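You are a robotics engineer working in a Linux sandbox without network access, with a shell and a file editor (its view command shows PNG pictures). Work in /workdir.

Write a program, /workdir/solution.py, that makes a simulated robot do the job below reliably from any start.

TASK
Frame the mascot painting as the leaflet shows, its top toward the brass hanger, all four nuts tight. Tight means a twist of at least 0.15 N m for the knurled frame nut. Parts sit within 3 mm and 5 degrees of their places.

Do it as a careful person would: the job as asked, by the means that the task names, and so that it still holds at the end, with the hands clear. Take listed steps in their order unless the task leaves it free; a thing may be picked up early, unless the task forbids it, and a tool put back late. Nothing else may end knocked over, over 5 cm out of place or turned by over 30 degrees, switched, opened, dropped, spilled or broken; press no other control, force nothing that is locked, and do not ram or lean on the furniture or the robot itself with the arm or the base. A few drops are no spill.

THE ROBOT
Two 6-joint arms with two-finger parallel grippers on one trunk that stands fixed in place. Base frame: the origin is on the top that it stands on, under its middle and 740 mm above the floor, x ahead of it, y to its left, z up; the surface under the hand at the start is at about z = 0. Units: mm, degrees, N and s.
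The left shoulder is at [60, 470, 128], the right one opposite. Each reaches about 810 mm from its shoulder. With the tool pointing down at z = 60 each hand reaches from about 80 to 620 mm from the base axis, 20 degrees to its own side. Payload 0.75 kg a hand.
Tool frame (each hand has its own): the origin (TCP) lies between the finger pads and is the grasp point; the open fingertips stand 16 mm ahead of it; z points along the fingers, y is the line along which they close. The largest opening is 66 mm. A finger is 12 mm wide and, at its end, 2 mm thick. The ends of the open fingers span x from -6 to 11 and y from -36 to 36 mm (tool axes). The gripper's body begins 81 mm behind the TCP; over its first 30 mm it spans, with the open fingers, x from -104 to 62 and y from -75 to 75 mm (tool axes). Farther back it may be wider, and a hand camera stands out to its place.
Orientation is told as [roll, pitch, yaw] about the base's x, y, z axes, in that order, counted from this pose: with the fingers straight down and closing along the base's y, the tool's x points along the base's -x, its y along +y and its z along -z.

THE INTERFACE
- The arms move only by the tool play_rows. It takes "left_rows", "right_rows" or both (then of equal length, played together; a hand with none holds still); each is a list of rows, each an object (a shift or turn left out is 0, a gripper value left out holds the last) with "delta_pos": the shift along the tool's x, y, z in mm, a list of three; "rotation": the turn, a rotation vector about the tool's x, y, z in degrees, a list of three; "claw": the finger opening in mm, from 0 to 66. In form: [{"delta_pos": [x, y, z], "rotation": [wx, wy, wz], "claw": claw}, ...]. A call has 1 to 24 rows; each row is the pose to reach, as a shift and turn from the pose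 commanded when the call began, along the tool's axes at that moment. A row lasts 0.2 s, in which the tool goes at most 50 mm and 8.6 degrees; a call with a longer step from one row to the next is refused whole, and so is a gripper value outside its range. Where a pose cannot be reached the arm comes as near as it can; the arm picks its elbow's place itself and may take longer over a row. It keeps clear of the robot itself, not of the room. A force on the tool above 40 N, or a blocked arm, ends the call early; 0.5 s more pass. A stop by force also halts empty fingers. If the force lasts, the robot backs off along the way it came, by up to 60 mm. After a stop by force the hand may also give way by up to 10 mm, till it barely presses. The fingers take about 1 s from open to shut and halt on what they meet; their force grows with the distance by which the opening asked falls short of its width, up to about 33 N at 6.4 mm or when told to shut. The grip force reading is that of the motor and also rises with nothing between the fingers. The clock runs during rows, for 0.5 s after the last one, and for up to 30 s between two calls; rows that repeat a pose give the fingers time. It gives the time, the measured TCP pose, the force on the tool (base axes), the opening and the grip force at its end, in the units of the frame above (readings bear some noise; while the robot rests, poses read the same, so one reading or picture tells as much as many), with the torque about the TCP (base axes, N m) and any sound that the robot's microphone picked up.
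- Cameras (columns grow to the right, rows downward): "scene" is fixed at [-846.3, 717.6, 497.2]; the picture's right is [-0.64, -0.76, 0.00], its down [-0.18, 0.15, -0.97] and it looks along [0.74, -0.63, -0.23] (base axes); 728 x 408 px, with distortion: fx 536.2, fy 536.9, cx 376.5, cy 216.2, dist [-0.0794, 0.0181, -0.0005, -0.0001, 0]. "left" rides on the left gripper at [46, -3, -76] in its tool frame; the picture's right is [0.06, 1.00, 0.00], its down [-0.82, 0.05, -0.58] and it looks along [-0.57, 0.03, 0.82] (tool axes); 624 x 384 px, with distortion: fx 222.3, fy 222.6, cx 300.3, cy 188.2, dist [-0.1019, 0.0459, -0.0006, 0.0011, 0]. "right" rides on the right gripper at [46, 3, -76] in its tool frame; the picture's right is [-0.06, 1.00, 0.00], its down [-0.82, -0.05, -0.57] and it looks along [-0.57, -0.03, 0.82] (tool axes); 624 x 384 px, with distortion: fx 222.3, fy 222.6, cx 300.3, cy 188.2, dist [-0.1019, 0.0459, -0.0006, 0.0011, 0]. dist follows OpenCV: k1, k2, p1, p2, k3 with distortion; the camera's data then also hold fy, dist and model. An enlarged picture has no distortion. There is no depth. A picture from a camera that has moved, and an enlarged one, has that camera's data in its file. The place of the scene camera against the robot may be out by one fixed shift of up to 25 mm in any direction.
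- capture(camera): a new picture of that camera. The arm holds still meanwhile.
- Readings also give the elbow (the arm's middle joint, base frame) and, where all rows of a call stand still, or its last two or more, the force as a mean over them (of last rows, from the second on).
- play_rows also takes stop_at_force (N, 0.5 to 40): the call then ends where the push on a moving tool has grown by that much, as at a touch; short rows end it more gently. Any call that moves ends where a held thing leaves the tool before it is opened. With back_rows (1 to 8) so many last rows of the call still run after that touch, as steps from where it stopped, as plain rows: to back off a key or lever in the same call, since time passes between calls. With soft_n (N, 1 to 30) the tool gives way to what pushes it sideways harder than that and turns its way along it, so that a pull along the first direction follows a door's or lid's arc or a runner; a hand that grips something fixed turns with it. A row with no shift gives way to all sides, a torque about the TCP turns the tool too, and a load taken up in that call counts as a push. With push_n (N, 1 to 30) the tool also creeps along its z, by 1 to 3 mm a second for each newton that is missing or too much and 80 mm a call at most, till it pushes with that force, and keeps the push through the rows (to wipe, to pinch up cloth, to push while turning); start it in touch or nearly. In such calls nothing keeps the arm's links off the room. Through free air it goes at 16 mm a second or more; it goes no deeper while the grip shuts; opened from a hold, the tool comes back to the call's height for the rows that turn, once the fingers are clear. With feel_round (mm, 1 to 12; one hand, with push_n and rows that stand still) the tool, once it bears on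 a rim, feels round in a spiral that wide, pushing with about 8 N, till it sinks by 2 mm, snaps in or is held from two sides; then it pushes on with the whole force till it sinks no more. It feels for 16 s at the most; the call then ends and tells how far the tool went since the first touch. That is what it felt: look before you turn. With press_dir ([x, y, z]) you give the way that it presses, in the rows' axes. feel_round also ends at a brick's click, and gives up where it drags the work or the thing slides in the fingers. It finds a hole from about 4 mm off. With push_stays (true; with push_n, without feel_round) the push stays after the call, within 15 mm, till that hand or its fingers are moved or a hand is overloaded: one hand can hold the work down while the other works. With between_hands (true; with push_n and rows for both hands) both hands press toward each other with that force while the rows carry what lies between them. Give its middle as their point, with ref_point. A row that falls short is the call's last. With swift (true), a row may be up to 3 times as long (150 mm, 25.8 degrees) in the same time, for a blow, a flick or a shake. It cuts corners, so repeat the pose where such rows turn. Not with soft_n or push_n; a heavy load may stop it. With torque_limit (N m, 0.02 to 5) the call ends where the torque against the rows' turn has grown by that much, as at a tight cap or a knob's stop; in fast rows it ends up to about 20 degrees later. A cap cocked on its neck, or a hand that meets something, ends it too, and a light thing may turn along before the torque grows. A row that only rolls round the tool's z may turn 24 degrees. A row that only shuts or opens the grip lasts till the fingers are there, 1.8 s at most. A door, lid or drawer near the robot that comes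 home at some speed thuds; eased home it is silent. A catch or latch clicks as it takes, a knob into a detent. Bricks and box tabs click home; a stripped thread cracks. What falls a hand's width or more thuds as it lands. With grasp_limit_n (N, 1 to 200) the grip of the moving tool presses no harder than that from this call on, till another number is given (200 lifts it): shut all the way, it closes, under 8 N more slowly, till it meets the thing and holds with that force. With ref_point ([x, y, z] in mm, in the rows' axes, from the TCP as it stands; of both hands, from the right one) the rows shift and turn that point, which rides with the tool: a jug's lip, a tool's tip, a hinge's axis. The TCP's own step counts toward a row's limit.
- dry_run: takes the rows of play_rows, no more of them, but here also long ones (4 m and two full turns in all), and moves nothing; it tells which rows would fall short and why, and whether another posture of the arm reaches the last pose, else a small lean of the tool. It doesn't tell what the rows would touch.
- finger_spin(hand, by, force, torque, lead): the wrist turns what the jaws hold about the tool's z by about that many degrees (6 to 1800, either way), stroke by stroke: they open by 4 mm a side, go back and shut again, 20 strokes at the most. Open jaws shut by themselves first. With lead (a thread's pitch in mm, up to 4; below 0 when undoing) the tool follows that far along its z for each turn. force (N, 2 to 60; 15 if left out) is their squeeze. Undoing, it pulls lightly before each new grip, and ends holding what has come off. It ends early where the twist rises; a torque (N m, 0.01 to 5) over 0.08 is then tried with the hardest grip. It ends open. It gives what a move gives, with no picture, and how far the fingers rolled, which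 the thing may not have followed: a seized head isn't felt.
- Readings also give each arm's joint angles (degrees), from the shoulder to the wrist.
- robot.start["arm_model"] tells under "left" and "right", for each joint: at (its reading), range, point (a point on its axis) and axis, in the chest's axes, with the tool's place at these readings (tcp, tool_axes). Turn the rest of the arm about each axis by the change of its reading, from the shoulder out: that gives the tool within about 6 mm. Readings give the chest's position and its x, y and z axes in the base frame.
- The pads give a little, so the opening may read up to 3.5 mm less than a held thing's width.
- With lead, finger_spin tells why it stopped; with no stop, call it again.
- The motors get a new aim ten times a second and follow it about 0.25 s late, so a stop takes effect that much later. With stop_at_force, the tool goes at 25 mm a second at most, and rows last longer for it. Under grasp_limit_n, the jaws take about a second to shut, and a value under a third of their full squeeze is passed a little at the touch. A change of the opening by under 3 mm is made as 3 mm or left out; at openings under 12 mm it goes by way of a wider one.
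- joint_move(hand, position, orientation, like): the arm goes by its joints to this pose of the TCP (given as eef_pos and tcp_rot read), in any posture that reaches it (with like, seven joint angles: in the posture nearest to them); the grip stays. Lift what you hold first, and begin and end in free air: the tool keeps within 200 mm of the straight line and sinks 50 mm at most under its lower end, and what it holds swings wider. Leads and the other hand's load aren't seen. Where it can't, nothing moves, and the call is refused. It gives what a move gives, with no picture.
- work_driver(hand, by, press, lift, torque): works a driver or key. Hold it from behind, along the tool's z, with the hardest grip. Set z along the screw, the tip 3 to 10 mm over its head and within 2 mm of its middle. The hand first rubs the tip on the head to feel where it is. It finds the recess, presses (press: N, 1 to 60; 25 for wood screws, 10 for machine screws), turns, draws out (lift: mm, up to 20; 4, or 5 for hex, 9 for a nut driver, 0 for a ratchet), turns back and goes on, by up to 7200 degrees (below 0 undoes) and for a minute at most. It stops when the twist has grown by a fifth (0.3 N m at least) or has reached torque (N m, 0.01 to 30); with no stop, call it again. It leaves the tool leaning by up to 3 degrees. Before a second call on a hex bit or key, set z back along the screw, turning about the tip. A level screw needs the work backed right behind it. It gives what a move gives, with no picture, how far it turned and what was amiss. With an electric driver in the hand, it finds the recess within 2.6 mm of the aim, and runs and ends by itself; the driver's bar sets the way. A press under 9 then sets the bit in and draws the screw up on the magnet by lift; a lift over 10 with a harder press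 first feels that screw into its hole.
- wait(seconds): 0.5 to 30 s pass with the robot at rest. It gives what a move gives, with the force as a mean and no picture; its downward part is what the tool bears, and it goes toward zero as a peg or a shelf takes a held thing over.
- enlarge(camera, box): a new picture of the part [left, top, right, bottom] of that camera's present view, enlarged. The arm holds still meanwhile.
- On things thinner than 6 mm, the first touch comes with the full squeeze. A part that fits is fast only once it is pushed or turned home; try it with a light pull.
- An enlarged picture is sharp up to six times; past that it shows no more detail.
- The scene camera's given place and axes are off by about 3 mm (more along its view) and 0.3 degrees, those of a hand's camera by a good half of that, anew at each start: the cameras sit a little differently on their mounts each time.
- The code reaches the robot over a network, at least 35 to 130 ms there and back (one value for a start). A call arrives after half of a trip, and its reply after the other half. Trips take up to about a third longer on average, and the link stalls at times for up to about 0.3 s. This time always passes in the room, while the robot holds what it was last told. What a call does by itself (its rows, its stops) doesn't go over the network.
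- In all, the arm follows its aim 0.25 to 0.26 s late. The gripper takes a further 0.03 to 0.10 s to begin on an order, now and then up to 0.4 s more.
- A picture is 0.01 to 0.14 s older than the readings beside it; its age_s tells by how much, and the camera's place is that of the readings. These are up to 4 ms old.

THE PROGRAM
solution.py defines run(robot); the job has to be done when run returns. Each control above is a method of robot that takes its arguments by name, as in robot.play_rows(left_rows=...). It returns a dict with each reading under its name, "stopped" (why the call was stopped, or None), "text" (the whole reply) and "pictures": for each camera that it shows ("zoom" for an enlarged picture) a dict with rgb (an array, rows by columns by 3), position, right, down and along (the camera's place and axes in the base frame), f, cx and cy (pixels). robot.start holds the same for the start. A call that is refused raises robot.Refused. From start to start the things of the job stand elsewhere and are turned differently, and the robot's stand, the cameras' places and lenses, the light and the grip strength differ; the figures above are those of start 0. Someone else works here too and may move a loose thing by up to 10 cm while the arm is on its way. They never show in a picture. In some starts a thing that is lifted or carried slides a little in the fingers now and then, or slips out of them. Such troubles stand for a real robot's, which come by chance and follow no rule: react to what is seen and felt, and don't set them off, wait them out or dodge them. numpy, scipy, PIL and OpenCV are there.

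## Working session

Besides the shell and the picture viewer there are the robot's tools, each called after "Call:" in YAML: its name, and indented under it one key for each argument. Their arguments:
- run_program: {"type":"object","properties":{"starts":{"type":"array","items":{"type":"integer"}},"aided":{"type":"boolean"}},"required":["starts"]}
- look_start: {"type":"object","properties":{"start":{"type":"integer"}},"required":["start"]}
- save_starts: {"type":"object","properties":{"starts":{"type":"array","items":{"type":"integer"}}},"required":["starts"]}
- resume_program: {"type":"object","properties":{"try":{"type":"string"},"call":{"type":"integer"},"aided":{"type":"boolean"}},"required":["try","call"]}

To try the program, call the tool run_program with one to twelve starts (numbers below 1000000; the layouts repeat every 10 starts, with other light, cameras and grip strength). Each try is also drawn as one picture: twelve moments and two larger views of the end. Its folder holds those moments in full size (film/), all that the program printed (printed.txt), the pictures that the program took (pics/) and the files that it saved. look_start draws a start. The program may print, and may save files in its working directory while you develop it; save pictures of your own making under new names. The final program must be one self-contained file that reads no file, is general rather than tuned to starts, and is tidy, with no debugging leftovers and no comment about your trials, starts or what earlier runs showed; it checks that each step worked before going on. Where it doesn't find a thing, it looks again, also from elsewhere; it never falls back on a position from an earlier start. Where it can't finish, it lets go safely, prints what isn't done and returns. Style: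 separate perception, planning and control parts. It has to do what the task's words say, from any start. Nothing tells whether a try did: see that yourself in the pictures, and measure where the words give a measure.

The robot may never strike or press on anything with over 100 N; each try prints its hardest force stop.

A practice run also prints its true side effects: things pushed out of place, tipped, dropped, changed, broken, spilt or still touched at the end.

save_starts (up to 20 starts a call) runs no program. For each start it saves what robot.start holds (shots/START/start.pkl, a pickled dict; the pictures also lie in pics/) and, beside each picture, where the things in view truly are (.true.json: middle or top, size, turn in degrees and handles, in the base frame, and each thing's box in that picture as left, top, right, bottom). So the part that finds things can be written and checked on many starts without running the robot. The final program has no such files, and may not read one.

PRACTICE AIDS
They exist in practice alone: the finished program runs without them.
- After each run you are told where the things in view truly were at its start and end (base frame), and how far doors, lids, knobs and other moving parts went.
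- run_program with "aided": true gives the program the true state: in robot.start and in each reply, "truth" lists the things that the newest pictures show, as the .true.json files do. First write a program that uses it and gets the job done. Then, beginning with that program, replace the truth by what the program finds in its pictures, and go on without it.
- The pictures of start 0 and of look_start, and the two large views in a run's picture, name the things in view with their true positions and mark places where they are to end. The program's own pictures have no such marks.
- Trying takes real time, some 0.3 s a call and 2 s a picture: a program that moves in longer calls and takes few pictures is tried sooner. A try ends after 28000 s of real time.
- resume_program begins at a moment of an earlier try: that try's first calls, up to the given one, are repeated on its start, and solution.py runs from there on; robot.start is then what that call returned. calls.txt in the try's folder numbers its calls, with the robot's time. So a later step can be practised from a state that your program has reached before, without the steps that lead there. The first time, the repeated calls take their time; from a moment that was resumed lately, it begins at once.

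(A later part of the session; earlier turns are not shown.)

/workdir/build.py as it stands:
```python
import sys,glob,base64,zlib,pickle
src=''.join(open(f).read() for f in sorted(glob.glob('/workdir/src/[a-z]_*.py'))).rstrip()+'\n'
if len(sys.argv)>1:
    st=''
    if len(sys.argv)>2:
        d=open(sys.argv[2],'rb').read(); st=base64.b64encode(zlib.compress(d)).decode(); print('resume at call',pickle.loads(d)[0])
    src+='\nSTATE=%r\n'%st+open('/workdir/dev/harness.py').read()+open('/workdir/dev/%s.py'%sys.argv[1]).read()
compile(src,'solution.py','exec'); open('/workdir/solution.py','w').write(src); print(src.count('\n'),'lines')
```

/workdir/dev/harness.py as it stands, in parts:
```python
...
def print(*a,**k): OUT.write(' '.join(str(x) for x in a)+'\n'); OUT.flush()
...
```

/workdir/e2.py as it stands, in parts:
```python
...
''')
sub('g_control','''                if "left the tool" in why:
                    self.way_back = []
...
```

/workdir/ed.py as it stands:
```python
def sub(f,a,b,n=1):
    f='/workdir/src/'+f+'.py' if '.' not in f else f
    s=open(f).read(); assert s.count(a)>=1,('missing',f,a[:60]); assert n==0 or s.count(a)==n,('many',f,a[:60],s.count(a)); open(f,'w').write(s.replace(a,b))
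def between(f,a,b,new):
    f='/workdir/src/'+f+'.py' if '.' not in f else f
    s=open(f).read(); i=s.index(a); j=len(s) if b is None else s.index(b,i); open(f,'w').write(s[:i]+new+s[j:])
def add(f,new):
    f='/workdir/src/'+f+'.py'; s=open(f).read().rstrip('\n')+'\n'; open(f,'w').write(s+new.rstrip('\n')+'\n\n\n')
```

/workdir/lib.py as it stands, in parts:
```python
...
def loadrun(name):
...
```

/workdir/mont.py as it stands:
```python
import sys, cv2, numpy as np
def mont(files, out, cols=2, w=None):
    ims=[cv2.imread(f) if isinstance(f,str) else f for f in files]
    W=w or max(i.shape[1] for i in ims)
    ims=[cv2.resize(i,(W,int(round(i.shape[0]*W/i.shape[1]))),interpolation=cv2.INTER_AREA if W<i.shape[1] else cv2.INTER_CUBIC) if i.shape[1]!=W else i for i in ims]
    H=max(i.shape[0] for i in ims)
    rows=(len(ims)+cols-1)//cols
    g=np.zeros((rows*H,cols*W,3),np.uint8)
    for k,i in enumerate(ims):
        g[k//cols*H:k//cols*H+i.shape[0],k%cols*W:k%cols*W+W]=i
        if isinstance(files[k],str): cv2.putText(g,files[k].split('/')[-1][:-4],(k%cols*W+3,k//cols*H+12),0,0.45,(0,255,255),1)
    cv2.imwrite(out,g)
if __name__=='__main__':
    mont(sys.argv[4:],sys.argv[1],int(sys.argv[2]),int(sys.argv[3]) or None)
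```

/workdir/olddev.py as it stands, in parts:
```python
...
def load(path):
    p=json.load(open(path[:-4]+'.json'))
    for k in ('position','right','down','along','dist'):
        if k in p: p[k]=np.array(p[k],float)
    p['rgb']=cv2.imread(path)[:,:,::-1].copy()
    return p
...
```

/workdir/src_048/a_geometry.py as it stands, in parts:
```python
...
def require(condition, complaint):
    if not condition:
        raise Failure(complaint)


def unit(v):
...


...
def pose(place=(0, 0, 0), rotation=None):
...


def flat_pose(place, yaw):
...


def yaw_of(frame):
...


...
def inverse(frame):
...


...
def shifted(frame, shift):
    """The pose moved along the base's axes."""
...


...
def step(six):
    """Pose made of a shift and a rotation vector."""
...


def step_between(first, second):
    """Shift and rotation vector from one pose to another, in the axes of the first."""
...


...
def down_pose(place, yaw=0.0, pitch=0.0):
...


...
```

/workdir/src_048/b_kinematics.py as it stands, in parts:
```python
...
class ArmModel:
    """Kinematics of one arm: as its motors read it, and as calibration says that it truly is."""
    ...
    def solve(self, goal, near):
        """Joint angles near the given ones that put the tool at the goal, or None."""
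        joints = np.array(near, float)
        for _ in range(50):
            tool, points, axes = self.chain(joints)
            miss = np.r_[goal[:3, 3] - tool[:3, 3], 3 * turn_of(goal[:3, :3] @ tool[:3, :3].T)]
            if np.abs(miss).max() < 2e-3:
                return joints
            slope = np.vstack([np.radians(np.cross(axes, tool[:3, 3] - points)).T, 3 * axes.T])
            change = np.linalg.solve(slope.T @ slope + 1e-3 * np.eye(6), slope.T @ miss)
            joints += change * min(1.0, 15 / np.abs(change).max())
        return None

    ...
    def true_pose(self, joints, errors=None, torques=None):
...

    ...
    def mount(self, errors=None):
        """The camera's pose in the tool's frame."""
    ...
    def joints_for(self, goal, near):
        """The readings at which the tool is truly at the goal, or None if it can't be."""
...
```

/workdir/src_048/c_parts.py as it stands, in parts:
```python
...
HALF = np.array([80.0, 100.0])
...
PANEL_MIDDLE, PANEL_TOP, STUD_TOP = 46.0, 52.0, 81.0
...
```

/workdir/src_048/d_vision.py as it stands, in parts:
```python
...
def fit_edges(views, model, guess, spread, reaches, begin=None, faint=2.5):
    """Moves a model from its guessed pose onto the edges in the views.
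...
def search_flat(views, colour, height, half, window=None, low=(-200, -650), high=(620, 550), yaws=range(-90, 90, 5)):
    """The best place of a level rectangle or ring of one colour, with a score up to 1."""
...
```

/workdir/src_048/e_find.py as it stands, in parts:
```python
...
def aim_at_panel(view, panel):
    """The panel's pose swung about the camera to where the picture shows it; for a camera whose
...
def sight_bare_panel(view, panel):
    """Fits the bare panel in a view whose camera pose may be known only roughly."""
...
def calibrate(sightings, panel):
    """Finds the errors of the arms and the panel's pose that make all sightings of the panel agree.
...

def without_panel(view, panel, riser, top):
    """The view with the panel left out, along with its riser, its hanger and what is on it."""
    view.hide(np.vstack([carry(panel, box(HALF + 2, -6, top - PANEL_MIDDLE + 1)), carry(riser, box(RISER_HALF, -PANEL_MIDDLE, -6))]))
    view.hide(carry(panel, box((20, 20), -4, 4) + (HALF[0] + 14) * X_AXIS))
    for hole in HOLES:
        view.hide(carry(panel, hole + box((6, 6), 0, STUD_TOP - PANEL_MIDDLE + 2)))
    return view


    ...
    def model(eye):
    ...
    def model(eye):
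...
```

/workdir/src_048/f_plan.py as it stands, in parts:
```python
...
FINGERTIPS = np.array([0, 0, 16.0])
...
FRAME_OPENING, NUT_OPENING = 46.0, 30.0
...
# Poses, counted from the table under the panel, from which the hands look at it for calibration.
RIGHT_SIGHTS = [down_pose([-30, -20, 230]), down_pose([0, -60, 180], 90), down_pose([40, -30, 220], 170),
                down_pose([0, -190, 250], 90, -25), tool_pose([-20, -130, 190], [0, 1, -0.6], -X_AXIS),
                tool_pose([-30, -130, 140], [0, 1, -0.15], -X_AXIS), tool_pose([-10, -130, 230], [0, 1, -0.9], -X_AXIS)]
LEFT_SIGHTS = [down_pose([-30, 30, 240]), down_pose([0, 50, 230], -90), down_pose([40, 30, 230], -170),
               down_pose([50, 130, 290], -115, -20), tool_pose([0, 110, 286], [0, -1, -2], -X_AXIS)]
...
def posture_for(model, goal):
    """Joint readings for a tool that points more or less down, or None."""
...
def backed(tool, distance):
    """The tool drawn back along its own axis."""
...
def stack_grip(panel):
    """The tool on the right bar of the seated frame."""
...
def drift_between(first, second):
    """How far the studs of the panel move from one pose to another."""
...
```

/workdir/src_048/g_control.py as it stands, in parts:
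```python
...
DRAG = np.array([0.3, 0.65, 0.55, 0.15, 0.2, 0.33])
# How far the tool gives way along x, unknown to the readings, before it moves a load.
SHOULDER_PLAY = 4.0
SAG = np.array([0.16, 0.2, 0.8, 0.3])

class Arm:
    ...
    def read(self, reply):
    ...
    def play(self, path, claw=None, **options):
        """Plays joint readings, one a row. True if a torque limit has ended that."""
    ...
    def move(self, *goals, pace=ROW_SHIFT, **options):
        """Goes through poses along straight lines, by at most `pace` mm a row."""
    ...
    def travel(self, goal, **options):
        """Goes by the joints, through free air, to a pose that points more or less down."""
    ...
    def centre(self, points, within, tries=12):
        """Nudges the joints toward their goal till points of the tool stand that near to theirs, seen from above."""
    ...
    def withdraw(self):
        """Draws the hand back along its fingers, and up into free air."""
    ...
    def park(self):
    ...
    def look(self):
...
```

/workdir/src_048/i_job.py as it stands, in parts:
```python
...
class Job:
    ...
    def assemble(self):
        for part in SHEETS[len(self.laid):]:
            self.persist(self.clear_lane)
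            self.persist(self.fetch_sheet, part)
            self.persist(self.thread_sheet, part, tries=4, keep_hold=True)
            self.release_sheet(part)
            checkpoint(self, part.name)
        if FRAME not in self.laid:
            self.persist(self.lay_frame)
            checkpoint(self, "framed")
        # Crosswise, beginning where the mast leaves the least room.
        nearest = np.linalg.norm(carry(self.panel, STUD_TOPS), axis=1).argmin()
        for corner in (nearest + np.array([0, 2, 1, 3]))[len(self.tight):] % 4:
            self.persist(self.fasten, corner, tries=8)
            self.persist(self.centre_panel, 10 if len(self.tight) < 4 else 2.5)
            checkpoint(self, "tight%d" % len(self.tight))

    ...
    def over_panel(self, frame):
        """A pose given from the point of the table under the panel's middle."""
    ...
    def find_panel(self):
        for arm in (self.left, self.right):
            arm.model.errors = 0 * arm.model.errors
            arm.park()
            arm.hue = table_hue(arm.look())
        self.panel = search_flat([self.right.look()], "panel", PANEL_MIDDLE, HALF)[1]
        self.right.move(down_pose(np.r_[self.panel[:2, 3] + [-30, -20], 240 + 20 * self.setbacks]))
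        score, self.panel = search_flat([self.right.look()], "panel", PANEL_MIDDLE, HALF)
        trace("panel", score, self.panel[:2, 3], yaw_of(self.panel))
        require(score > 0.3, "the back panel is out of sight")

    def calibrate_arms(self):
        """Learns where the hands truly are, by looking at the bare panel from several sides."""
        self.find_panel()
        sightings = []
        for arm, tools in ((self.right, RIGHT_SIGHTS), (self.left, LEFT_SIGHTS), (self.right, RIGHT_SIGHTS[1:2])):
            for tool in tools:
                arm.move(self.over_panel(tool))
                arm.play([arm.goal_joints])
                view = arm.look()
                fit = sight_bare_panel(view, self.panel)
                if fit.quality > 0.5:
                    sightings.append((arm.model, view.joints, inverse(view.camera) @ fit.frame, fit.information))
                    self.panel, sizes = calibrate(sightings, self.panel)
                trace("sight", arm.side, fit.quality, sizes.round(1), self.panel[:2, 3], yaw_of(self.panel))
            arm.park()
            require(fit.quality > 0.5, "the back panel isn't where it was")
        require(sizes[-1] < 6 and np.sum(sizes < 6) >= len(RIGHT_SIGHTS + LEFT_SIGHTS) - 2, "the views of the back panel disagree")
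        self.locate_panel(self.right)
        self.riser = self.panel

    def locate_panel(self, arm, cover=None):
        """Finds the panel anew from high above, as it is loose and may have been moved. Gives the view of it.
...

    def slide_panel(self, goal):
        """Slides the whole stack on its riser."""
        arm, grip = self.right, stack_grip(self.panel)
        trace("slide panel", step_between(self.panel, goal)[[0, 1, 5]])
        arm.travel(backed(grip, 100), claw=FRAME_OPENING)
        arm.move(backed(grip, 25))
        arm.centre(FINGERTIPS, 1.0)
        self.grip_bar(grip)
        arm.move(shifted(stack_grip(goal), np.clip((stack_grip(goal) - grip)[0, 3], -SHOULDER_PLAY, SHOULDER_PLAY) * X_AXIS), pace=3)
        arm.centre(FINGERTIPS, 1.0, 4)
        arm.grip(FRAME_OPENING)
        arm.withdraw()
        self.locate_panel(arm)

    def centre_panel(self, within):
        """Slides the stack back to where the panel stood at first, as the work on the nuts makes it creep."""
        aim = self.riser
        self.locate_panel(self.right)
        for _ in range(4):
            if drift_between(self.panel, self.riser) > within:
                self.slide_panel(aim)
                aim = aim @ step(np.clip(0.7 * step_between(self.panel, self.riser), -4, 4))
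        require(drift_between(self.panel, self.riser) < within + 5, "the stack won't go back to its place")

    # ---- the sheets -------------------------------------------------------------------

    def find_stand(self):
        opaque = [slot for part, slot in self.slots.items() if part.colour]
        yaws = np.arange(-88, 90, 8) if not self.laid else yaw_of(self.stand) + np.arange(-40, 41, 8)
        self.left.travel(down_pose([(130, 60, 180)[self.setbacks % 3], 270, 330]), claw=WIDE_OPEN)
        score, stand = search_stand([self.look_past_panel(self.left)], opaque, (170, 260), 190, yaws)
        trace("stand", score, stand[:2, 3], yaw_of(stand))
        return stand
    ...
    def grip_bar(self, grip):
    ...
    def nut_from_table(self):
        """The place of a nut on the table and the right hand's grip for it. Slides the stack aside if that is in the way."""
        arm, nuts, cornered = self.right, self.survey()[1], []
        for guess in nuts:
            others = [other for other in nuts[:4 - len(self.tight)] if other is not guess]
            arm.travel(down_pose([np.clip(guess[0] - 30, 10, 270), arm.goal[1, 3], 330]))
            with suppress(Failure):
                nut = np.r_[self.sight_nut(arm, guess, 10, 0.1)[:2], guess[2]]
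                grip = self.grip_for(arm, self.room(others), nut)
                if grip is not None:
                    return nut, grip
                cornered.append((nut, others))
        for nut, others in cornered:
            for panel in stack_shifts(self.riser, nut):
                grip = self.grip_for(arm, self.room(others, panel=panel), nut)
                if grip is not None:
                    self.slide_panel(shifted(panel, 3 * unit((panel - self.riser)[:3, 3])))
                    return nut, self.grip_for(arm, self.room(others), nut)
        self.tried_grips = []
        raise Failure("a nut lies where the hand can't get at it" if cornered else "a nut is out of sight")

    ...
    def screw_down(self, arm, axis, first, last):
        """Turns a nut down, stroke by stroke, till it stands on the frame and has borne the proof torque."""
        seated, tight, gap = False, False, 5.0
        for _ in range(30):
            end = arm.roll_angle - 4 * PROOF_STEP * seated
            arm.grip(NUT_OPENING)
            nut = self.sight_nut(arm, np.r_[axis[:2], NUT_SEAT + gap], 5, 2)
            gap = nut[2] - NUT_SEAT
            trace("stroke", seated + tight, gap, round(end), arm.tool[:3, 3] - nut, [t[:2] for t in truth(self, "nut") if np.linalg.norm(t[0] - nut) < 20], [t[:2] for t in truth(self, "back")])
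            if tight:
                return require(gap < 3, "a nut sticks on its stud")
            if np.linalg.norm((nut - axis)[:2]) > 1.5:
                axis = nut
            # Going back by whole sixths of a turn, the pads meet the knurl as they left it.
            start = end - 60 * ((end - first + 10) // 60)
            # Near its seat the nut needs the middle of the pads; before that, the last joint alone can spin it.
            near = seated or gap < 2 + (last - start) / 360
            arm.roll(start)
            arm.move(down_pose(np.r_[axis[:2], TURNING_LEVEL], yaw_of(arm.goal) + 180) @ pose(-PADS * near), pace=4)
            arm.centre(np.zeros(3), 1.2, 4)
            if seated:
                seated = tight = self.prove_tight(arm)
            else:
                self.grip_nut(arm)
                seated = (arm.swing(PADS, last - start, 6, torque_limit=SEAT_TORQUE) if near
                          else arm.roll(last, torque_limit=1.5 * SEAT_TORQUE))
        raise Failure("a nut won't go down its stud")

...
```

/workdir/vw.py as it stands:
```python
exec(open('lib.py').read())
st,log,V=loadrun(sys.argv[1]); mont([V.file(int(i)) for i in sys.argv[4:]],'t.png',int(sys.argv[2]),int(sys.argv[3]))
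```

```bash
cd /workdir && sed -n 22,86p src/e_find.py; grep -a "^sight\|^panel" runs/048_start104/out.txt | sed 's/  */ /g; s/\[[^]]*\]//' | tr '\n' ';' | cut -c1-900; python3 vw.py 048_start104 3 440 7 8 9 10 11 12
```

```text
def aim_at_panel(view, panel):
    """The panel's pose swung about the camera to where the picture shows it; for a camera whose
    direction is some degrees off."""
    rim = panel_outline(carry(inverse(panel), view.eye))[0][0]
    inner = view.project(carry(panel, np.vstack([rim.middle - 7 * rim.out, rectangle_edges(HALF / 2).middle])))
    outer = view.project(carry(panel, rim.middle + 7 * rim.out))
    pixels = np.vstack([inner, outer])
    signs = np.r_[np.ones(len(inner)), -np.ones(len(outer))]
    votes = (2 * view.mask("panel") - 1) * view.clear
    rays = np.c_[(pixels - view.centre) / view.focal, np.ones(len(pixels))]
    swings = np.stack(np.meshgrid(np.arange(-9, 9.1, 0.75), np.arange(-9, 9.1, 0.75), [-6, -3, 0, 3, 6]), -1).reshape(-1, 3)
    rays = np.einsum("kij,nj->kni", Rotation.from_rotvec(swings, degrees=True).as_matrix(), rays)
    scores = read_pixels(votes, rays[..., :2] / np.maximum(rays[..., 2:], 0.05) * view.focal + view.centre) @ signs
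    return view.camera @ pose(rotation=turn(swings[scores.argmax()])) @ inverse(view.camera) @ panel


def sight_bare_panel(view, panel):
    """Fits the bare panel in a view whose camera pose may be known only roughly."""
    loose = [25, 25, 25, 6, 6, 6]
    rough = fit_edges([view], panel_outline, aim_at_panel(view, panel), loose, (20, 14, 10, 6))
    fits = [fit_edges([view], bare_panel, guess, loose, (5, 4, 3, 2, 1.5, 1.5)) for guess in (rough.frame, panel)]
    return max(fits, key=lambda fit: fit.matched)


def calibrate(sightings, panel):
    """Finds the errors of the arms and the panel's pose that make all sightings of the panel agree.

    A sighting is (arm model, joints, the panel in the camera's frame, information matrix).
    Sets the errors in the models; gives the panel's pose and each sighting's disagreement."""
    models = list(dict.fromkeys(sighting[0] for sighting in sightings))
    count = len(ERROR_SPREAD)
    prepared = []
    for model, joints, seen, information in sightings:
        # Play in the joints, as it shows at the panel, is added to each sighting's own uncertainty.
        base = inverse(model.read_pose(joints) @ model.read_mount)
        play = np.stack([step_between(seen, base @ model.read_pose(joints + wobble) @ model.read_mount @ seen)
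                         for wobble in np.diag(JOINT_PLAY)], 1)
        spread = 2 * np.linalg.inv(information + 1e-4 * np.eye(6)) + play @ play.T + np.diag([0.1] * 3 + [0.003] * 3)
        prepared.append((models.index(model), joints, model.weight_torques(joints), seen,
                         np.linalg.cholesky(np.linalg.inv(spread)).T))

    def panel_at(values):
        return flat_pose([values[0], values[1], PANEL_MIDDLE], values[2])

    def disagreements(values):
        rows = []
        for index, joints, torques, seen, weight in prepared:
            model, errors = models[index], values[3 + index * count:3 + (index + 1) * count]
            rows.append(weight @ step_between(panel_at(values), model.true_pose(joints, errors, torques) @ model.mount(errors) @ seen))
        return np.array(rows)

    values = np.concatenate([[panel[0, 3], panel[1, 3], yaw_of(panel)]] + [model.errors for model in models])
    trust = np.ones((len(prepared), 1))
    for _ in range(3):
        values = least_squares(lambda v: np.r_[(trust * disagreements(v)).ravel(),
                                               (v[3:].reshape(-1, count) - ERROR_MEAN).ravel() / np.tile(ERROR_SPREAD, len(models))],
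                               values, method="lm", xtol=1e-4, ftol=1e-3).x
        sizes = np.linalg.norm(disagreements(values), axis=1)
        trust = 1 / np.sqrt(1 + (sizes[:, None] / 5) ** 4)
    for index, model in enumerate(models):
        model.errors = values[3 + index * count:3 + (index + 1) * count]
    return panel_at(values), sizes


panel 0.86  0.0;sight right 0.87  [150.86 44.24] 1.07;sight right 0.85  [148.94 45.86] 0.57;sight right 0.8  [149.69 46.36] 0.36;sight right 0.84  [150.28 47.28] -0.6;sight right 0.55  [150.24 47.09] 0.97;sight right 0.81  [149.63 48.37] 0.11;sight right 0.9  [149.66 48.86] 0.11;sight left 0.4  [149.66 48.86] 0.11;sight left 0.63  [131.93 51.76] 2.07;sight left 0.47  [131.93 51.76] 2.07;sight left 0.81  [158.83 48.06] -0.87;sight left 0.76  [159.39 47.83] -0.94;sight right 0.83  [159.41 47.26] -0.94;
```

View /workdir/t.png

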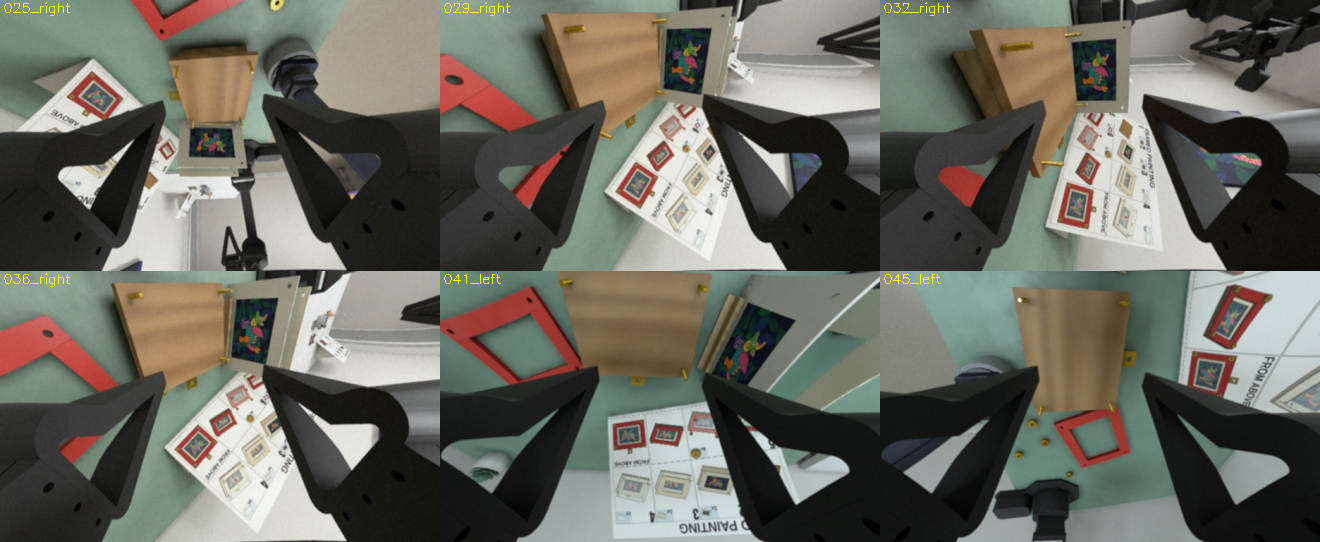

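```bash
cd /workdir && grep -n "class View" -A22 src/d_vision.py | cut -d- -f2- | cut -c1-150; sed -n 1,21p src/e_find.py | tail -16; cat > t3.py <<'E'
exec(open('lib.py').read())
st,log,views=pickle.load(open('runs/048_start104/log.pkl','rb'))
for side,S,py in (('right',RIGHT_SIGHTS,50),('left',LEFT_SIGHTS,-50)):
    M=ArmModel(st,side); out=[]
    for T in S:
        q=posture_for(M,pose([160,py*0,0])@T)
        if q is None: out.append(None); continue
        d=0
        while d<150 and (q:=M.joints_for(pose([160,py+np.sign(py)*d,0])@T,q)) is not None: d+=5
        out.append(d)
    print(side,out)
E
python3 t3.py
```

```text
13:class View:
    """One picture, freed of distortion, with the pose of the camera that took it."""

    def __init__(self, picture, camera, hue=TABLE_HUE, mount=None, opening=0.0):
        self.camera, self.hue = camera, hue
        self.focal = np.array([picture["f"], picture.get("fy", picture["f"])], float)
        self.centre = np.array([picture["cx"], picture["cy"]], float)
        self.rgb = np.asarray(picture["rgb"], np.float32)
        self.clear = np.ones(self.rgb.shape[:2], np.uint8)
        if np.any(picture.get("dist", 0)):
            self._straighten(np.asarray(picture["dist"], float))
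        self.size = np.array(self.rgb.shape[1::-1])
        self.clear = cv2.erode(self.clear, np.ones((5, 5), np.uint8), borderValue=0)
        if mount is not None:
            for piece in FINGER_PIECES:
                for side in (1, -1):
                    self.hide(carry(camera @ inverse(mount), (np.array(piece) + [0, opening / 2, 0]) * [1, side, 1]))
        self._classes = {}

    def _straighten(self, dist, border=20):
        def matrix():
            return np.array([[self.focal[0], 0, self.centre[0]], [0, self.focal[1], self.centre[1]], [0, 0, 1]])
        before = matrix()
    return [(outline(rectangle_edges(HALF), PANEL.thickness, eye), "panel")]


def stud_edges(eye, lowest):
    """The studs above a height, in the panel's frame."""
    edges = 0
    for hole in HOLES:
        rim = circle_edges(hole + (STUD_TOP - 1 - PANEL_MIDDLE) * UP, STUD_RADIUS, 12)
        edges += rim.only(~rim.facing(eye))
        edges += flank_edges(hole + (lowest + 1 - PANEL_MIDDLE) * UP, STUD_TOP - lowest - 2, STUD_RADIUS, eye)
    return edges


def bare_panel(eye):
    return [(near_rim(rectangle_edges(HALF), PANEL.thickness, eye) + stud_edges(eye, PANEL_TOP), None)]

right [25, 85, 25, 150, 150, 150, 150]
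left [25, 50, 20, 135, 150]
```

```bash
cd /workdir && cat > e1.py <<'E'
from ed import *
between('e_find','def sight_bare_panel(','def calibrate(','''def sight_bare_panel(view, panel):
    """Fits the bare panel in a view whose camera pose may be known only roughly."""
    loose, aimed = [25, 25, 25, 6, 6, 6], aim_at_panel(view, panel)
    guesses = [panel, aimed] + [fit_edges([view], model, aimed, spread, reaches).frame for model, spread, reaches in (
        (panel_outline, loose, (20, 14, 10, 6)), (panel_outline, [3, 3, 3, 0.3, 0.3, 0.5], (10, 8, 6)), (bare_panel, loose, (12, 9, 7)))]
    fits = [fit_edges([view], bare_panel, guess, loose, (5, 4, 3, 2, 1.5, 1.5)) for guess in guesses]
    return max(fits, key=lambda fit: fit.matched)


''')
sub('e_find','def without_panel(','''class Calibration:
    """Gathers views of the bare panel, and keeps the arms' models and the panel's pose in line with them."""

    def __init__(self, panel):
        self.panel, self.models, self.sightings, self.misfits = panel, {}, {}, {}

    def use(self, model, view):
        self.models[view] = model
        view.camera = model.true_pose(view.joints) @ model.mount()
        fit = sight_bare_panel(view, self.panel)
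        if fit.quality > 0.62:
            self.sightings[view] = model, view.joints, inverse(view.camera) @ fit.frame, fit.information
            self.panel, misfits = calibrate(list(self.sightings.values()), self.panel)
            self.misfits = dict(zip(self.sightings, misfits))
        trace("sight", fit.quality, np.round(list(self.misfits.values()), 1), self.panel[:2, 3], yaw_of(self.panel))

    def doubtful(self, limit):
        return [view for view in self.models if self.misfits.get(view, np.inf) > limit]

    def review(self):
        """Fits the views that disagree once more, now that the others tell better where to begin."""
        for _ in range(2):
            for view in self.doubtful(3):
                self.use(self.models[view], view)


def without_panel(''')
between('i_job','        sightings = []','        self.locate_panel(self.right)\n        self.riser','''        calibration = Calibration(self.panel)
        for arm, tools in ((self.right, RIGHT_SIGHTS), (self.left, LEFT_SIGHTS), (self.right, RIGHT_SIGHTS[1:2])):
            for tool in tools:
                arm.move(self.over_panel(tool))
                arm.play([arm.goal_joints])
                calibration.use(arm.model, arm.look())
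                self.panel = calibration.panel
            arm.park()
            calibration.review()
        require(len(calibration.doubtful(6)) <= 2, "the views of the back panel disagree")
        self.panel = calibration.panel
''')
sub('i_job','self.panel[:2, 3] + [-30, -20], 240 + 20 * self.setbacks]','self.panel[:2, 3] + [-30, -45 - 10 * self.setbacks], 240]')
sub('f_plan','[down_pose([-30, -20, 230]), down_pose([0, -60, 180], 90), down_pose([40, -30, 220], 170)','[down_pose([-40, -35, 230]), down_pose([0, -60, 180], 90), down_pose([40, -40, 220], 170)')
sub('f_plan','[down_pose([-30, 30, 240]), down_pose([0, 50, 230], -90), down_pose([40, 30, 230], -170)','[down_pose([-45, 40, 240]), down_pose([0, 50, 230], -90), down_pose([40, 40, 230], -170)')
E
python3 e1.py; cat > calt.py <<'E'
exec(open('lib.py').read())
from multiprocessing import Pool
Q=[]
def trace(*a): Q.append(round(a[1]*100))
def one(name):
    Q.clear(); t=time.process_time()
    st,log,V=loadrun(name); M={k:ArmModel(st,k) for k in ('left','right')}
    for m in M.values(): m.errors=0*m.errors
    c=Calibration(search_flat([V[3]],'panel',PANEL_MIDDLE,HALF)[1])
    for i in range(4,17):
        v=V[i]; c.use(M[v.side],v)
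        if i in (10,15,16): Q.append('|'); c.review(); Q.append('|')
    return '%s %s max %.1f n %d %s %.0fs'%(name[9:],' '.join(map(str,Q)).replace('| |','|'),max(c.misfits.values()),len(c.misfits),c.panel[:2,3].round(1),time.process_time()-t)
names=[d.split('/')[-1] for p in sys.argv[1:] for d in sorted(glob.glob('runs/%s*'%p))]
with Pool(4) as p: print('\n'.join(p.map(one,names)))
E
nproc; OMP_NUM_THREADS=1 python3 calt.py 040 048
```

```text
2
0 92 91 83 87 94 86 91 | 82 85 83 82 79 | 88 | max 2.3 n 13 [150.6 -50.9] 6s
1 86 92 87 81 89 87 89 | 85 85 83 86 84 | 92 | max 2.0 n 13 [159.4  49.6] 7s
2 88 90 85 82 90 86 90 | 91 85 78 84 81 | 88 | max 1.8 n 13 [165.3 -52.6] 6s
3 86 90 87 90 90 86 89 | 83 82 81 87 88 | 93 | max 1.7 n 13 [159.   46.1] 7s
4 86 92 76 89 87 82 92 | 83 82 84 82 76 | 86 | max 1.8 n 13 [156.8  49.7] 6s
5 75 92 81 83 91 79 80 | 91 81 83 84 82 | 87 | max 2.2 n 13 [162.   45.2] 6s
6 89 89 75 87 90 77 87 | 90 91 81 86 84 | 88 | max 2.3 n 13 [164.7 -52.4] 6s
7 83 93 81 87 93 79 87 | 87 83 87 79 79 | 92 | max 2.2 n 13 [159.4 -52.6] 7s
8 90 86 79 86 95 90 86 | 85 85 76 87 74 | 85 | max 2.1 n 13 [156.8  50.2] 7s
9 89 84 81 85 88 76 84 | 86 80 78 74 76 | 87 | max 1.8 n 13 [161.9 -50.1] 7s
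100 94 91 83 86 89 86 88 | 79 88 80 80 75 | 89 | max 2.5 n 13 [148.2 -50.8] 7s
101 86 90 83 81 86 87 89 | 84 90 85 83 79 | 90 | max 2.1 n 13 [157.4  49.7] 7s
102 92 86 86 84 88 90 89 | 86 86 78 83 76 | 82 | max 2.0 n 13 [163.4 -51.7] 7s
103 83 89 83 90 88 86 87 | 81 87 82 82 82 | 93 | max 1.6 n 13 [158.4  45.7] 7s
104 88 85 80 84 87 82 90 | 41 80 86 81 76 | 83 | 84 | max 1.8 n 13 [157.5  49.1] 7s
105 80 88 81 83 89 77 83 | 85 83 81 83 76 | 90 | max 1.8 n 13 [162.2  45. ] 7s
106 89 87 83 85 86 77 84 | 82 88 78 84 88 | 86 | max 2.6 n 13 [164.3 -51.3] 7s
107 88 92 83 82 93 80 91 | 89 84 80 83 77 | 85 | max 2.2 n 13 [160.5 -52.6] 7s
108 92 89 85 88 93 87 86 | 86 87 83 92 75 | 90 | max 2.0 n 13 [158.5  50. ] 7s
109 89 88 85 88 93 82 83 | 86 84 80 78 76 | 83 | max 1.9 n 13 [161.  -51.5] 7s
110 88 88 83 89 90 90 88 | 84 86 79 86 78 | 91 | max 2.9 n 13 [150. -51.] 7s
111 91 90 75 81 89 84 91 | 87 88 83 86 81 | 89 | max 1.8 n 13 [158.3  49.4] 7s
```

```bash
cd /workdir && cat > slides.py <<'E'
import re,sys,glob,numpy as np
for d in sorted(glob.glob('runs/%s*'%sys.argv[1])):
    L=open(d+'/out.txt',errors='ignore').read().split('\n'); out=[]; last=None; ask=None
    for l in L:
        if l.startswith('locate'):
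            m=re.search(r'\[([^\[\]]*)\] \[\(\[([^\]]*)\], (-?[\d.]+)',l)
            if not m: continue
            est=np.array(m.group(1).split(),float); tr=np.array(m.group(2).split(','),float)[:2]
            if ask is not None: out.append('(%.0f,%.0f,%.1f>%.0f,%.0f)'%(*ask,*(est-last))); ask=None
            last=est
        if l.startswith('slide panel'): ask=np.array(re.search(r'\[(.*)\]',l).group(1).split(),float)
        if l.startswith('CHECKPOINT tight'): out.append('|')
    print(d[-3:],''.join(out))
E
python3 slides.py 048; for s in 101 106 105 111; do echo == $s; grep -a -m1 -B4 "^RETRY" runs/048_start$s/out.txt | sed 's/  */ /g' | cut -c1-130 | head -4; done
```

```text
100 (7,-4,1.6>9,-4)|||(-8,2,2.2>-10,3)(4,-1,1.9>6,1)(-5,-3,-1.5>-7,-2)(5,0,1.3>6,3)|
101 |||(1,-10,3.9>3,-10)|
102 ||(-4,8,-0.6>-5,7)|(-0,4,1.9>4,2)(-6,2,-0.3>-6,2)(2,0,2.0>5,-1)(-5,1,-1.9>-7,-1)|
103 |(-1,-9,2.3>-2,-9)||(-1,-1,3.4>3,-2)(-7,3,0.2>-10,2)(8,0,0.2>12,-0)(-8,1,-1.2>-7,-1)|
104 
105 ||(2,6,2.5>6,6)|(-2,-3,1.7>-0,-2)(-3,-2,1.7>-0,-2)(-4,2,1.1>-3,2)|
106 |(-3,5,2.3>-1,3)|(-5,9,-0.7>-7,7)|(1,4,2.2>4,3)(-4,2,-0.2>-6,1)(5,1,1.4>7,0)(-5,1,-1.6>-7,-1)|
107 |||(-2,7,2.9>3,6)(-7,2,0.8>-11,2)(8,-0,0.2>9,-1)(-3,0,-1.9>-5,-1)|
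108 |||(24,23,1.8>24,22)(-24,-25,-1.0>-27,-25)(6,-1,0.9>8,-1)(-4,-0,-1.5>-8,-2)(8,2,1.2>14,2)(-10,-0,-0.6>-18,-0)(9,-0,0.5>15,-2)(-10,2,-0.3>-13,2)(7,-0,1.4>8,-0)(-3,-1,-1.7>-6,0)|
109 ||(-5,8,-1.0>-10,6)|(5,7,2.8>7,3)(-4,5,-1.2>-5,1)(3,5,1.4>5,2)(-4,3,-1.6>-6,-1)|
110 (8,-7,3.2>9,-5)|||(-6,3,2.5>-5,3)|
111 |||(8,-11,1.2>6,-11)(4,0,-2.2>-0,1)(6,-1,-2.2>8,-1)(-5,2,-0.8>-10,2)(5,-1,1.4>4,0)(2,-1,-1.4>-1,-3)(3,1,-1.4>1,1)|
== 101
nut 112 0.87 60 [ -3.6 -218.9 7.8] [-0.11 0.31 1.26]
nut 113 0.0 60 [ -8.6 -223.9 6.5] [-5. -5. 0.]
nut 113 0.0 60 [ -8.6 -223.9 4.5] [-5. -5. -2.]
nut 113 0.0 60 [ -8.6 -223.9 8.5] [-5. -5. 2.]
== 106
nut 135 0.93 60 [ 132.9 -314.1 7.3] [-0.3 1.27 0.83]
nut 136 0.0 58 [ 127.9 -319.1 6.5] [-5. -5. 0.]
nut 136 0.0 59 [ 127.9 -319.1 4.5] [-5. -5. -2.]
nut 136 0.0 56 [ 127.9 -319.1 8.5] [-5. -5. 2.]
== 105
nut 84 0.93 60 [ 18.1 -176. 7.1] [-0.62 0.18 0.56]
nut 85 0.93 60 [ 18.2 -175.8 7.6] [0.1 0.22 1.1 ]
at nut r t431 p [ 21.4 -176.7 18.7] dp [ 0.7 -0.9 0.1] dq [-0.16 -0.09 0.1 0.1 0.11 -0.25] F [ 0.1 -0.7 -1.5] M [ 0.1 0. -0.04] w 
STOP [ 20.5 -174.94 113. ] stopped in row 6 (right hand): the held thing left the tool; the commanded pose is now the measured one
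== 111
nut 87 0.87 60 [147.6 40.8 68. ] [1.9 2.24 0.97]
nut 88 0.85 60 [147.6 40.8 68.2] [-0.05 0.01 1.17]
at nut r t466 p [150.3 41.3 77.8] dp [ 0.3 0.5 -1.4] dq [ 0. 0.07 0.14 -0.06 -0.36 -0.01] F [1. 4.9 0. ] M [-0.1 -0.02 -0.04] w 30
STOP [149.79 41.36 173.86] stopped in row 6 (right hand): the held thing left the tool; the commanded pose is now the measured one
```

```bash
cd /workdir && cat > e1.py <<'E'
from ed import *
between('i_job','    def slide_panel(','    # ---- the sheets','''    def slide_panel(self, goal):
        """The right hand slides the whole stack on its riser while the left camera watches."""
        arm, grip = self.right, stack_grip(self.panel)
        arm.travel(backed(grip, 100), claw=FRAME_OPENING)
        arm.move(backed(grip, 25))
        arm.centre(FINGERTIPS, 1.0)
        self.grip_bar(grip)
        for _ in range(8):
            self.locate_panel(self.left)
            if drift_between(self.panel, goal) < 1.3:
                break
            trace("slide panel", step_between(self.panel, goal)[[0, 1, 5]])
            arm.move(self.panel @ step(0.85 * step_between(self.panel, goal)) @ inverse(self.panel) @ arm.goal, pace=3)
        arm.grip(FRAME_OPENING)
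        arm.withdraw()

    def centre_panel(self, within):
        """Slides the stack back to where the panel stood at first, as the work on the nuts makes it creep."""
        for _ in range(3):
            self.locate_panel(self.left)
            if drift_between(self.panel, self.riser) < within:
                break
            self.slide_panel(self.riser)
        self.left.park()
        require(drift_between(self.panel, self.riser) < within + 5, "the stack won't go back to its place")

''')
sub('g_control','# How far the tool gives way along x, unknown to the readings, before it moves a load.\nSHOULDER_PLAY = 4.0\n','')
sub('i_job','''        self.locate_panel(self.right)
        self.riser = self.panel
''','''        self.locate_panel(self.left)
        self.left.park()
        self.riser = self.panel
''')
sub('i_job','''self.slide_panel(shifted(panel, 3 * unit((panel - self.riser)[:3, 3])))
''','''self.slide_panel(shifted(panel, 3 * unit((panel - self.riser)[:3, 3])))
                    self.left.park()
''')
sub('i_job','''        for _ in range(30):
            end''','''        for _ in range(50):
            end''')
sub('i_job','< 4 else 2.5','< 4 else 2')
E
python3 e1.py; cat > dev/x10.py <<'E'
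def experiment(job):
    job.locate_panel(job.left); job.riser=job.panel@flat_pose([6,-5,0],3)
    job.centre_panel(2); job.riser=job.panel@flat_pose([-22,20,0],-2)
    job.centre_panel(2)
E
python3 build.py x10 runs/048_start102/ck_framed.pkl; grep -a -h "^proof" runs/048_start1*/out.txt | sed 's/  */ /g; s/0\././g; s/proof //' | awk '{n=NF; if (n>8) printf "%s n%d ..%s %s %s; ", $1,n-1,$(n-2),$(n-1),$n; else printf "%s; ", $0}'
```

```text
resume at call 261
2215 lines
.06 n9 ...14 .25 .22]; .07 [.3 .36]; .09 [.36]; .08 [.29 .33]; .08 [.23 .28]; .05 n8 ...04 .22 .35]; .05 [.27 .22]; .04 [.27 .3 ]; .06 [.18 .19 .2 .25]; .06 n9 ...19 .3 ]; .07 n9 ...24 .3 ]; .07 [.29 .33]; .07 [.23 .28]; .05 [.1 .24 .4 ]; .07 [.32 .28]; .04 [.22 .36]; .07 [.19 .25]; .07 [.03 .02 .01 .02 .15 .21 .33]; .08 n16 ...13 .25 .26]; .06 n9 ...13 .21 .31]; .08 [.19 .23 .23]; .07 n8 ..-.01 .15 .34]; .09 [.34 .26]; .07 [.19 .16 .15 .27]; .08 [.16 .24 .23]; .08 [.29 .42]; .09 [.18 .21 .22]; .07 [.31 .25]; .08 [.22 .26]; .08 [.38]; .08 [.23 .2 ]; .05 [.28 .24]; .08 n17 ...15 .26 .23]; .08 [.37]; .06 n8 ...03 .14 .32]; .08 n9 ...15 .23 .31]; .06 n10 ...2 .21 .23]; .07 n8 ...02 .28 .21]; .08 [.29 .27]; .1 [.24 .27]; .06 [.25 .25]; .03 n11 ...16 .22 .26]; .05 [.3 .32]; .04 [.3 .32]; 
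```

```bash
cd /workdir && ls && wc -l src/*.py solution.py && cat dev/x10.py && cat build.py
```

```text
a2.py
build.py
c1.py
cal1.py
cal10.pkl
calt.py
dev
drift.py
dry.py
e1.py
e2.py
e3.py
e4.py
e5.py
ed.py
k1.py
last.sh
layouts.py
lib.py
m.png
mont.py
moves.py
nutset.pkl
nutset.py
old
olddev.py
pics
plotlay.py
runs
shots
slides.py
solution.py
src
src_033
src_040
src_048
start0
summ.sh
t.png
t1.py
t2.py
t3.py
t4.py
t5.py
t6.py
t7.py
t8.py
t9.py
v1.png
v_lay.png
vw.py
   130 src/a_geometry.py
   105 src/b_kinematics.py
    59 src/c_parts.py
   340 src/d_vision.py
   376 src/e_find.py
   294 src/f_plan.py
   239 src/g_control.py
   606 src/i_job.py
  2215 solution.py
  4364 total
def experiment(job):
    job.locate_panel(job.left); job.riser=job.panel@flat_pose([6,-5,0],3)
    job.centre_panel(2); job.riser=job.panel@flat_pose([-22,20,0],-2)
    job.centre_panel(2)
import sys,glob,base64,zlib,pickle
src=''.join(open(f).read() for f in sorted(glob.glob('/workdir/src/[a-z]_*.py'))).rstrip()+'\n'
if len(sys.argv)>1:
    st=''
    if len(sys.argv)>2:
        d=open(sys.argv[2],'rb').read(); st=base64.b64encode(zlib.compress(d)).decode(); print('resume at call',pickle.loads(d)[0])
    src+='\nSTATE=%r\n'%st+open('/workdir/dev/harness.py').read()+open('/workdir/dev/%s.py'%sys.argv[1]).read()
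compile(src,'solution.py','exec'); open('/workdir/solution.py','w').write(src); print(src.count('\n'),'lines')
```

Call:
resume_program:
  try: "048_start102"
  call: 261
  aided: true

```text
start 102: the program ran to its end; ended at 494 s after 78 calls; force stops 0; side effects: none; picture: runs/049_start102/film.png
truly, at the start (base frame, mm): mascot painting middle [177.0, 158.0, 86.0], turned 13.0 degrees; cream window mount middle [155.0, 252.0, 86.0], turned 13.0 degrees; clear acrylic pane middle [166.0, 205.0, 86.0], turned 13.0 degrees; red picture frame middle [195.0, -246.0, 6.0], turned -82.0 degrees; knurled frame nut middle [-4.0, -157.0, 7.0], turned -123.0 degrees; knurled frame nut middle [62.0, -271.0, 7.0], turned -107.0 degrees; knurled frame nut middle [-3.0, -218.0, 7.0], turned -82.0 degrees; knurled frame nut middle [74.0, -351.0, 7.0], turned -85.0 degrees; leaflet middle [468.0, -86.0, 133.0], turned -101.0 degrees; frame back panel middle [174.0, -50.0, 61.0], turned -90.0 degrees; slotted sheet stand middle [166.0, 203.0, 13.0], turned -77.0 degrees
truly, at the end (base frame, mm): mascot painting middle [140.0, -42.0, 54.0], turned -88.0 degrees; cream window mount middle [141.0, -42.0, 56.0], turned -88.0 degrees; clear acrylic pane middle [141.0, -42.0, 59.0], turned -88.0 degrees; red picture frame middle [141.0, -41.0, 67.0], turned -88.0 degrees; knurled frame nut middle [-4.0, -157.0, 7.0], turned -123.0 degrees; knurled frame nut middle [62.0, -271.0, 7.0], turned -107.0 degrees; knurled frame nut middle [-3.0, -218.0, 7.0], turned -82.0 degrees; knurled frame nut middle [74.0, -351.0, 7.0], turned -85.0 degrees; frame back panel middle [155.0, -41.0, 61.0], turned -88.0 degrees; slotted sheet stand middle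 [166.0, 205.0, 13.0], turned -77.0 degrees; leaflet middle [468.0, -86.0, 133.0], turned -101.0 degrees
```

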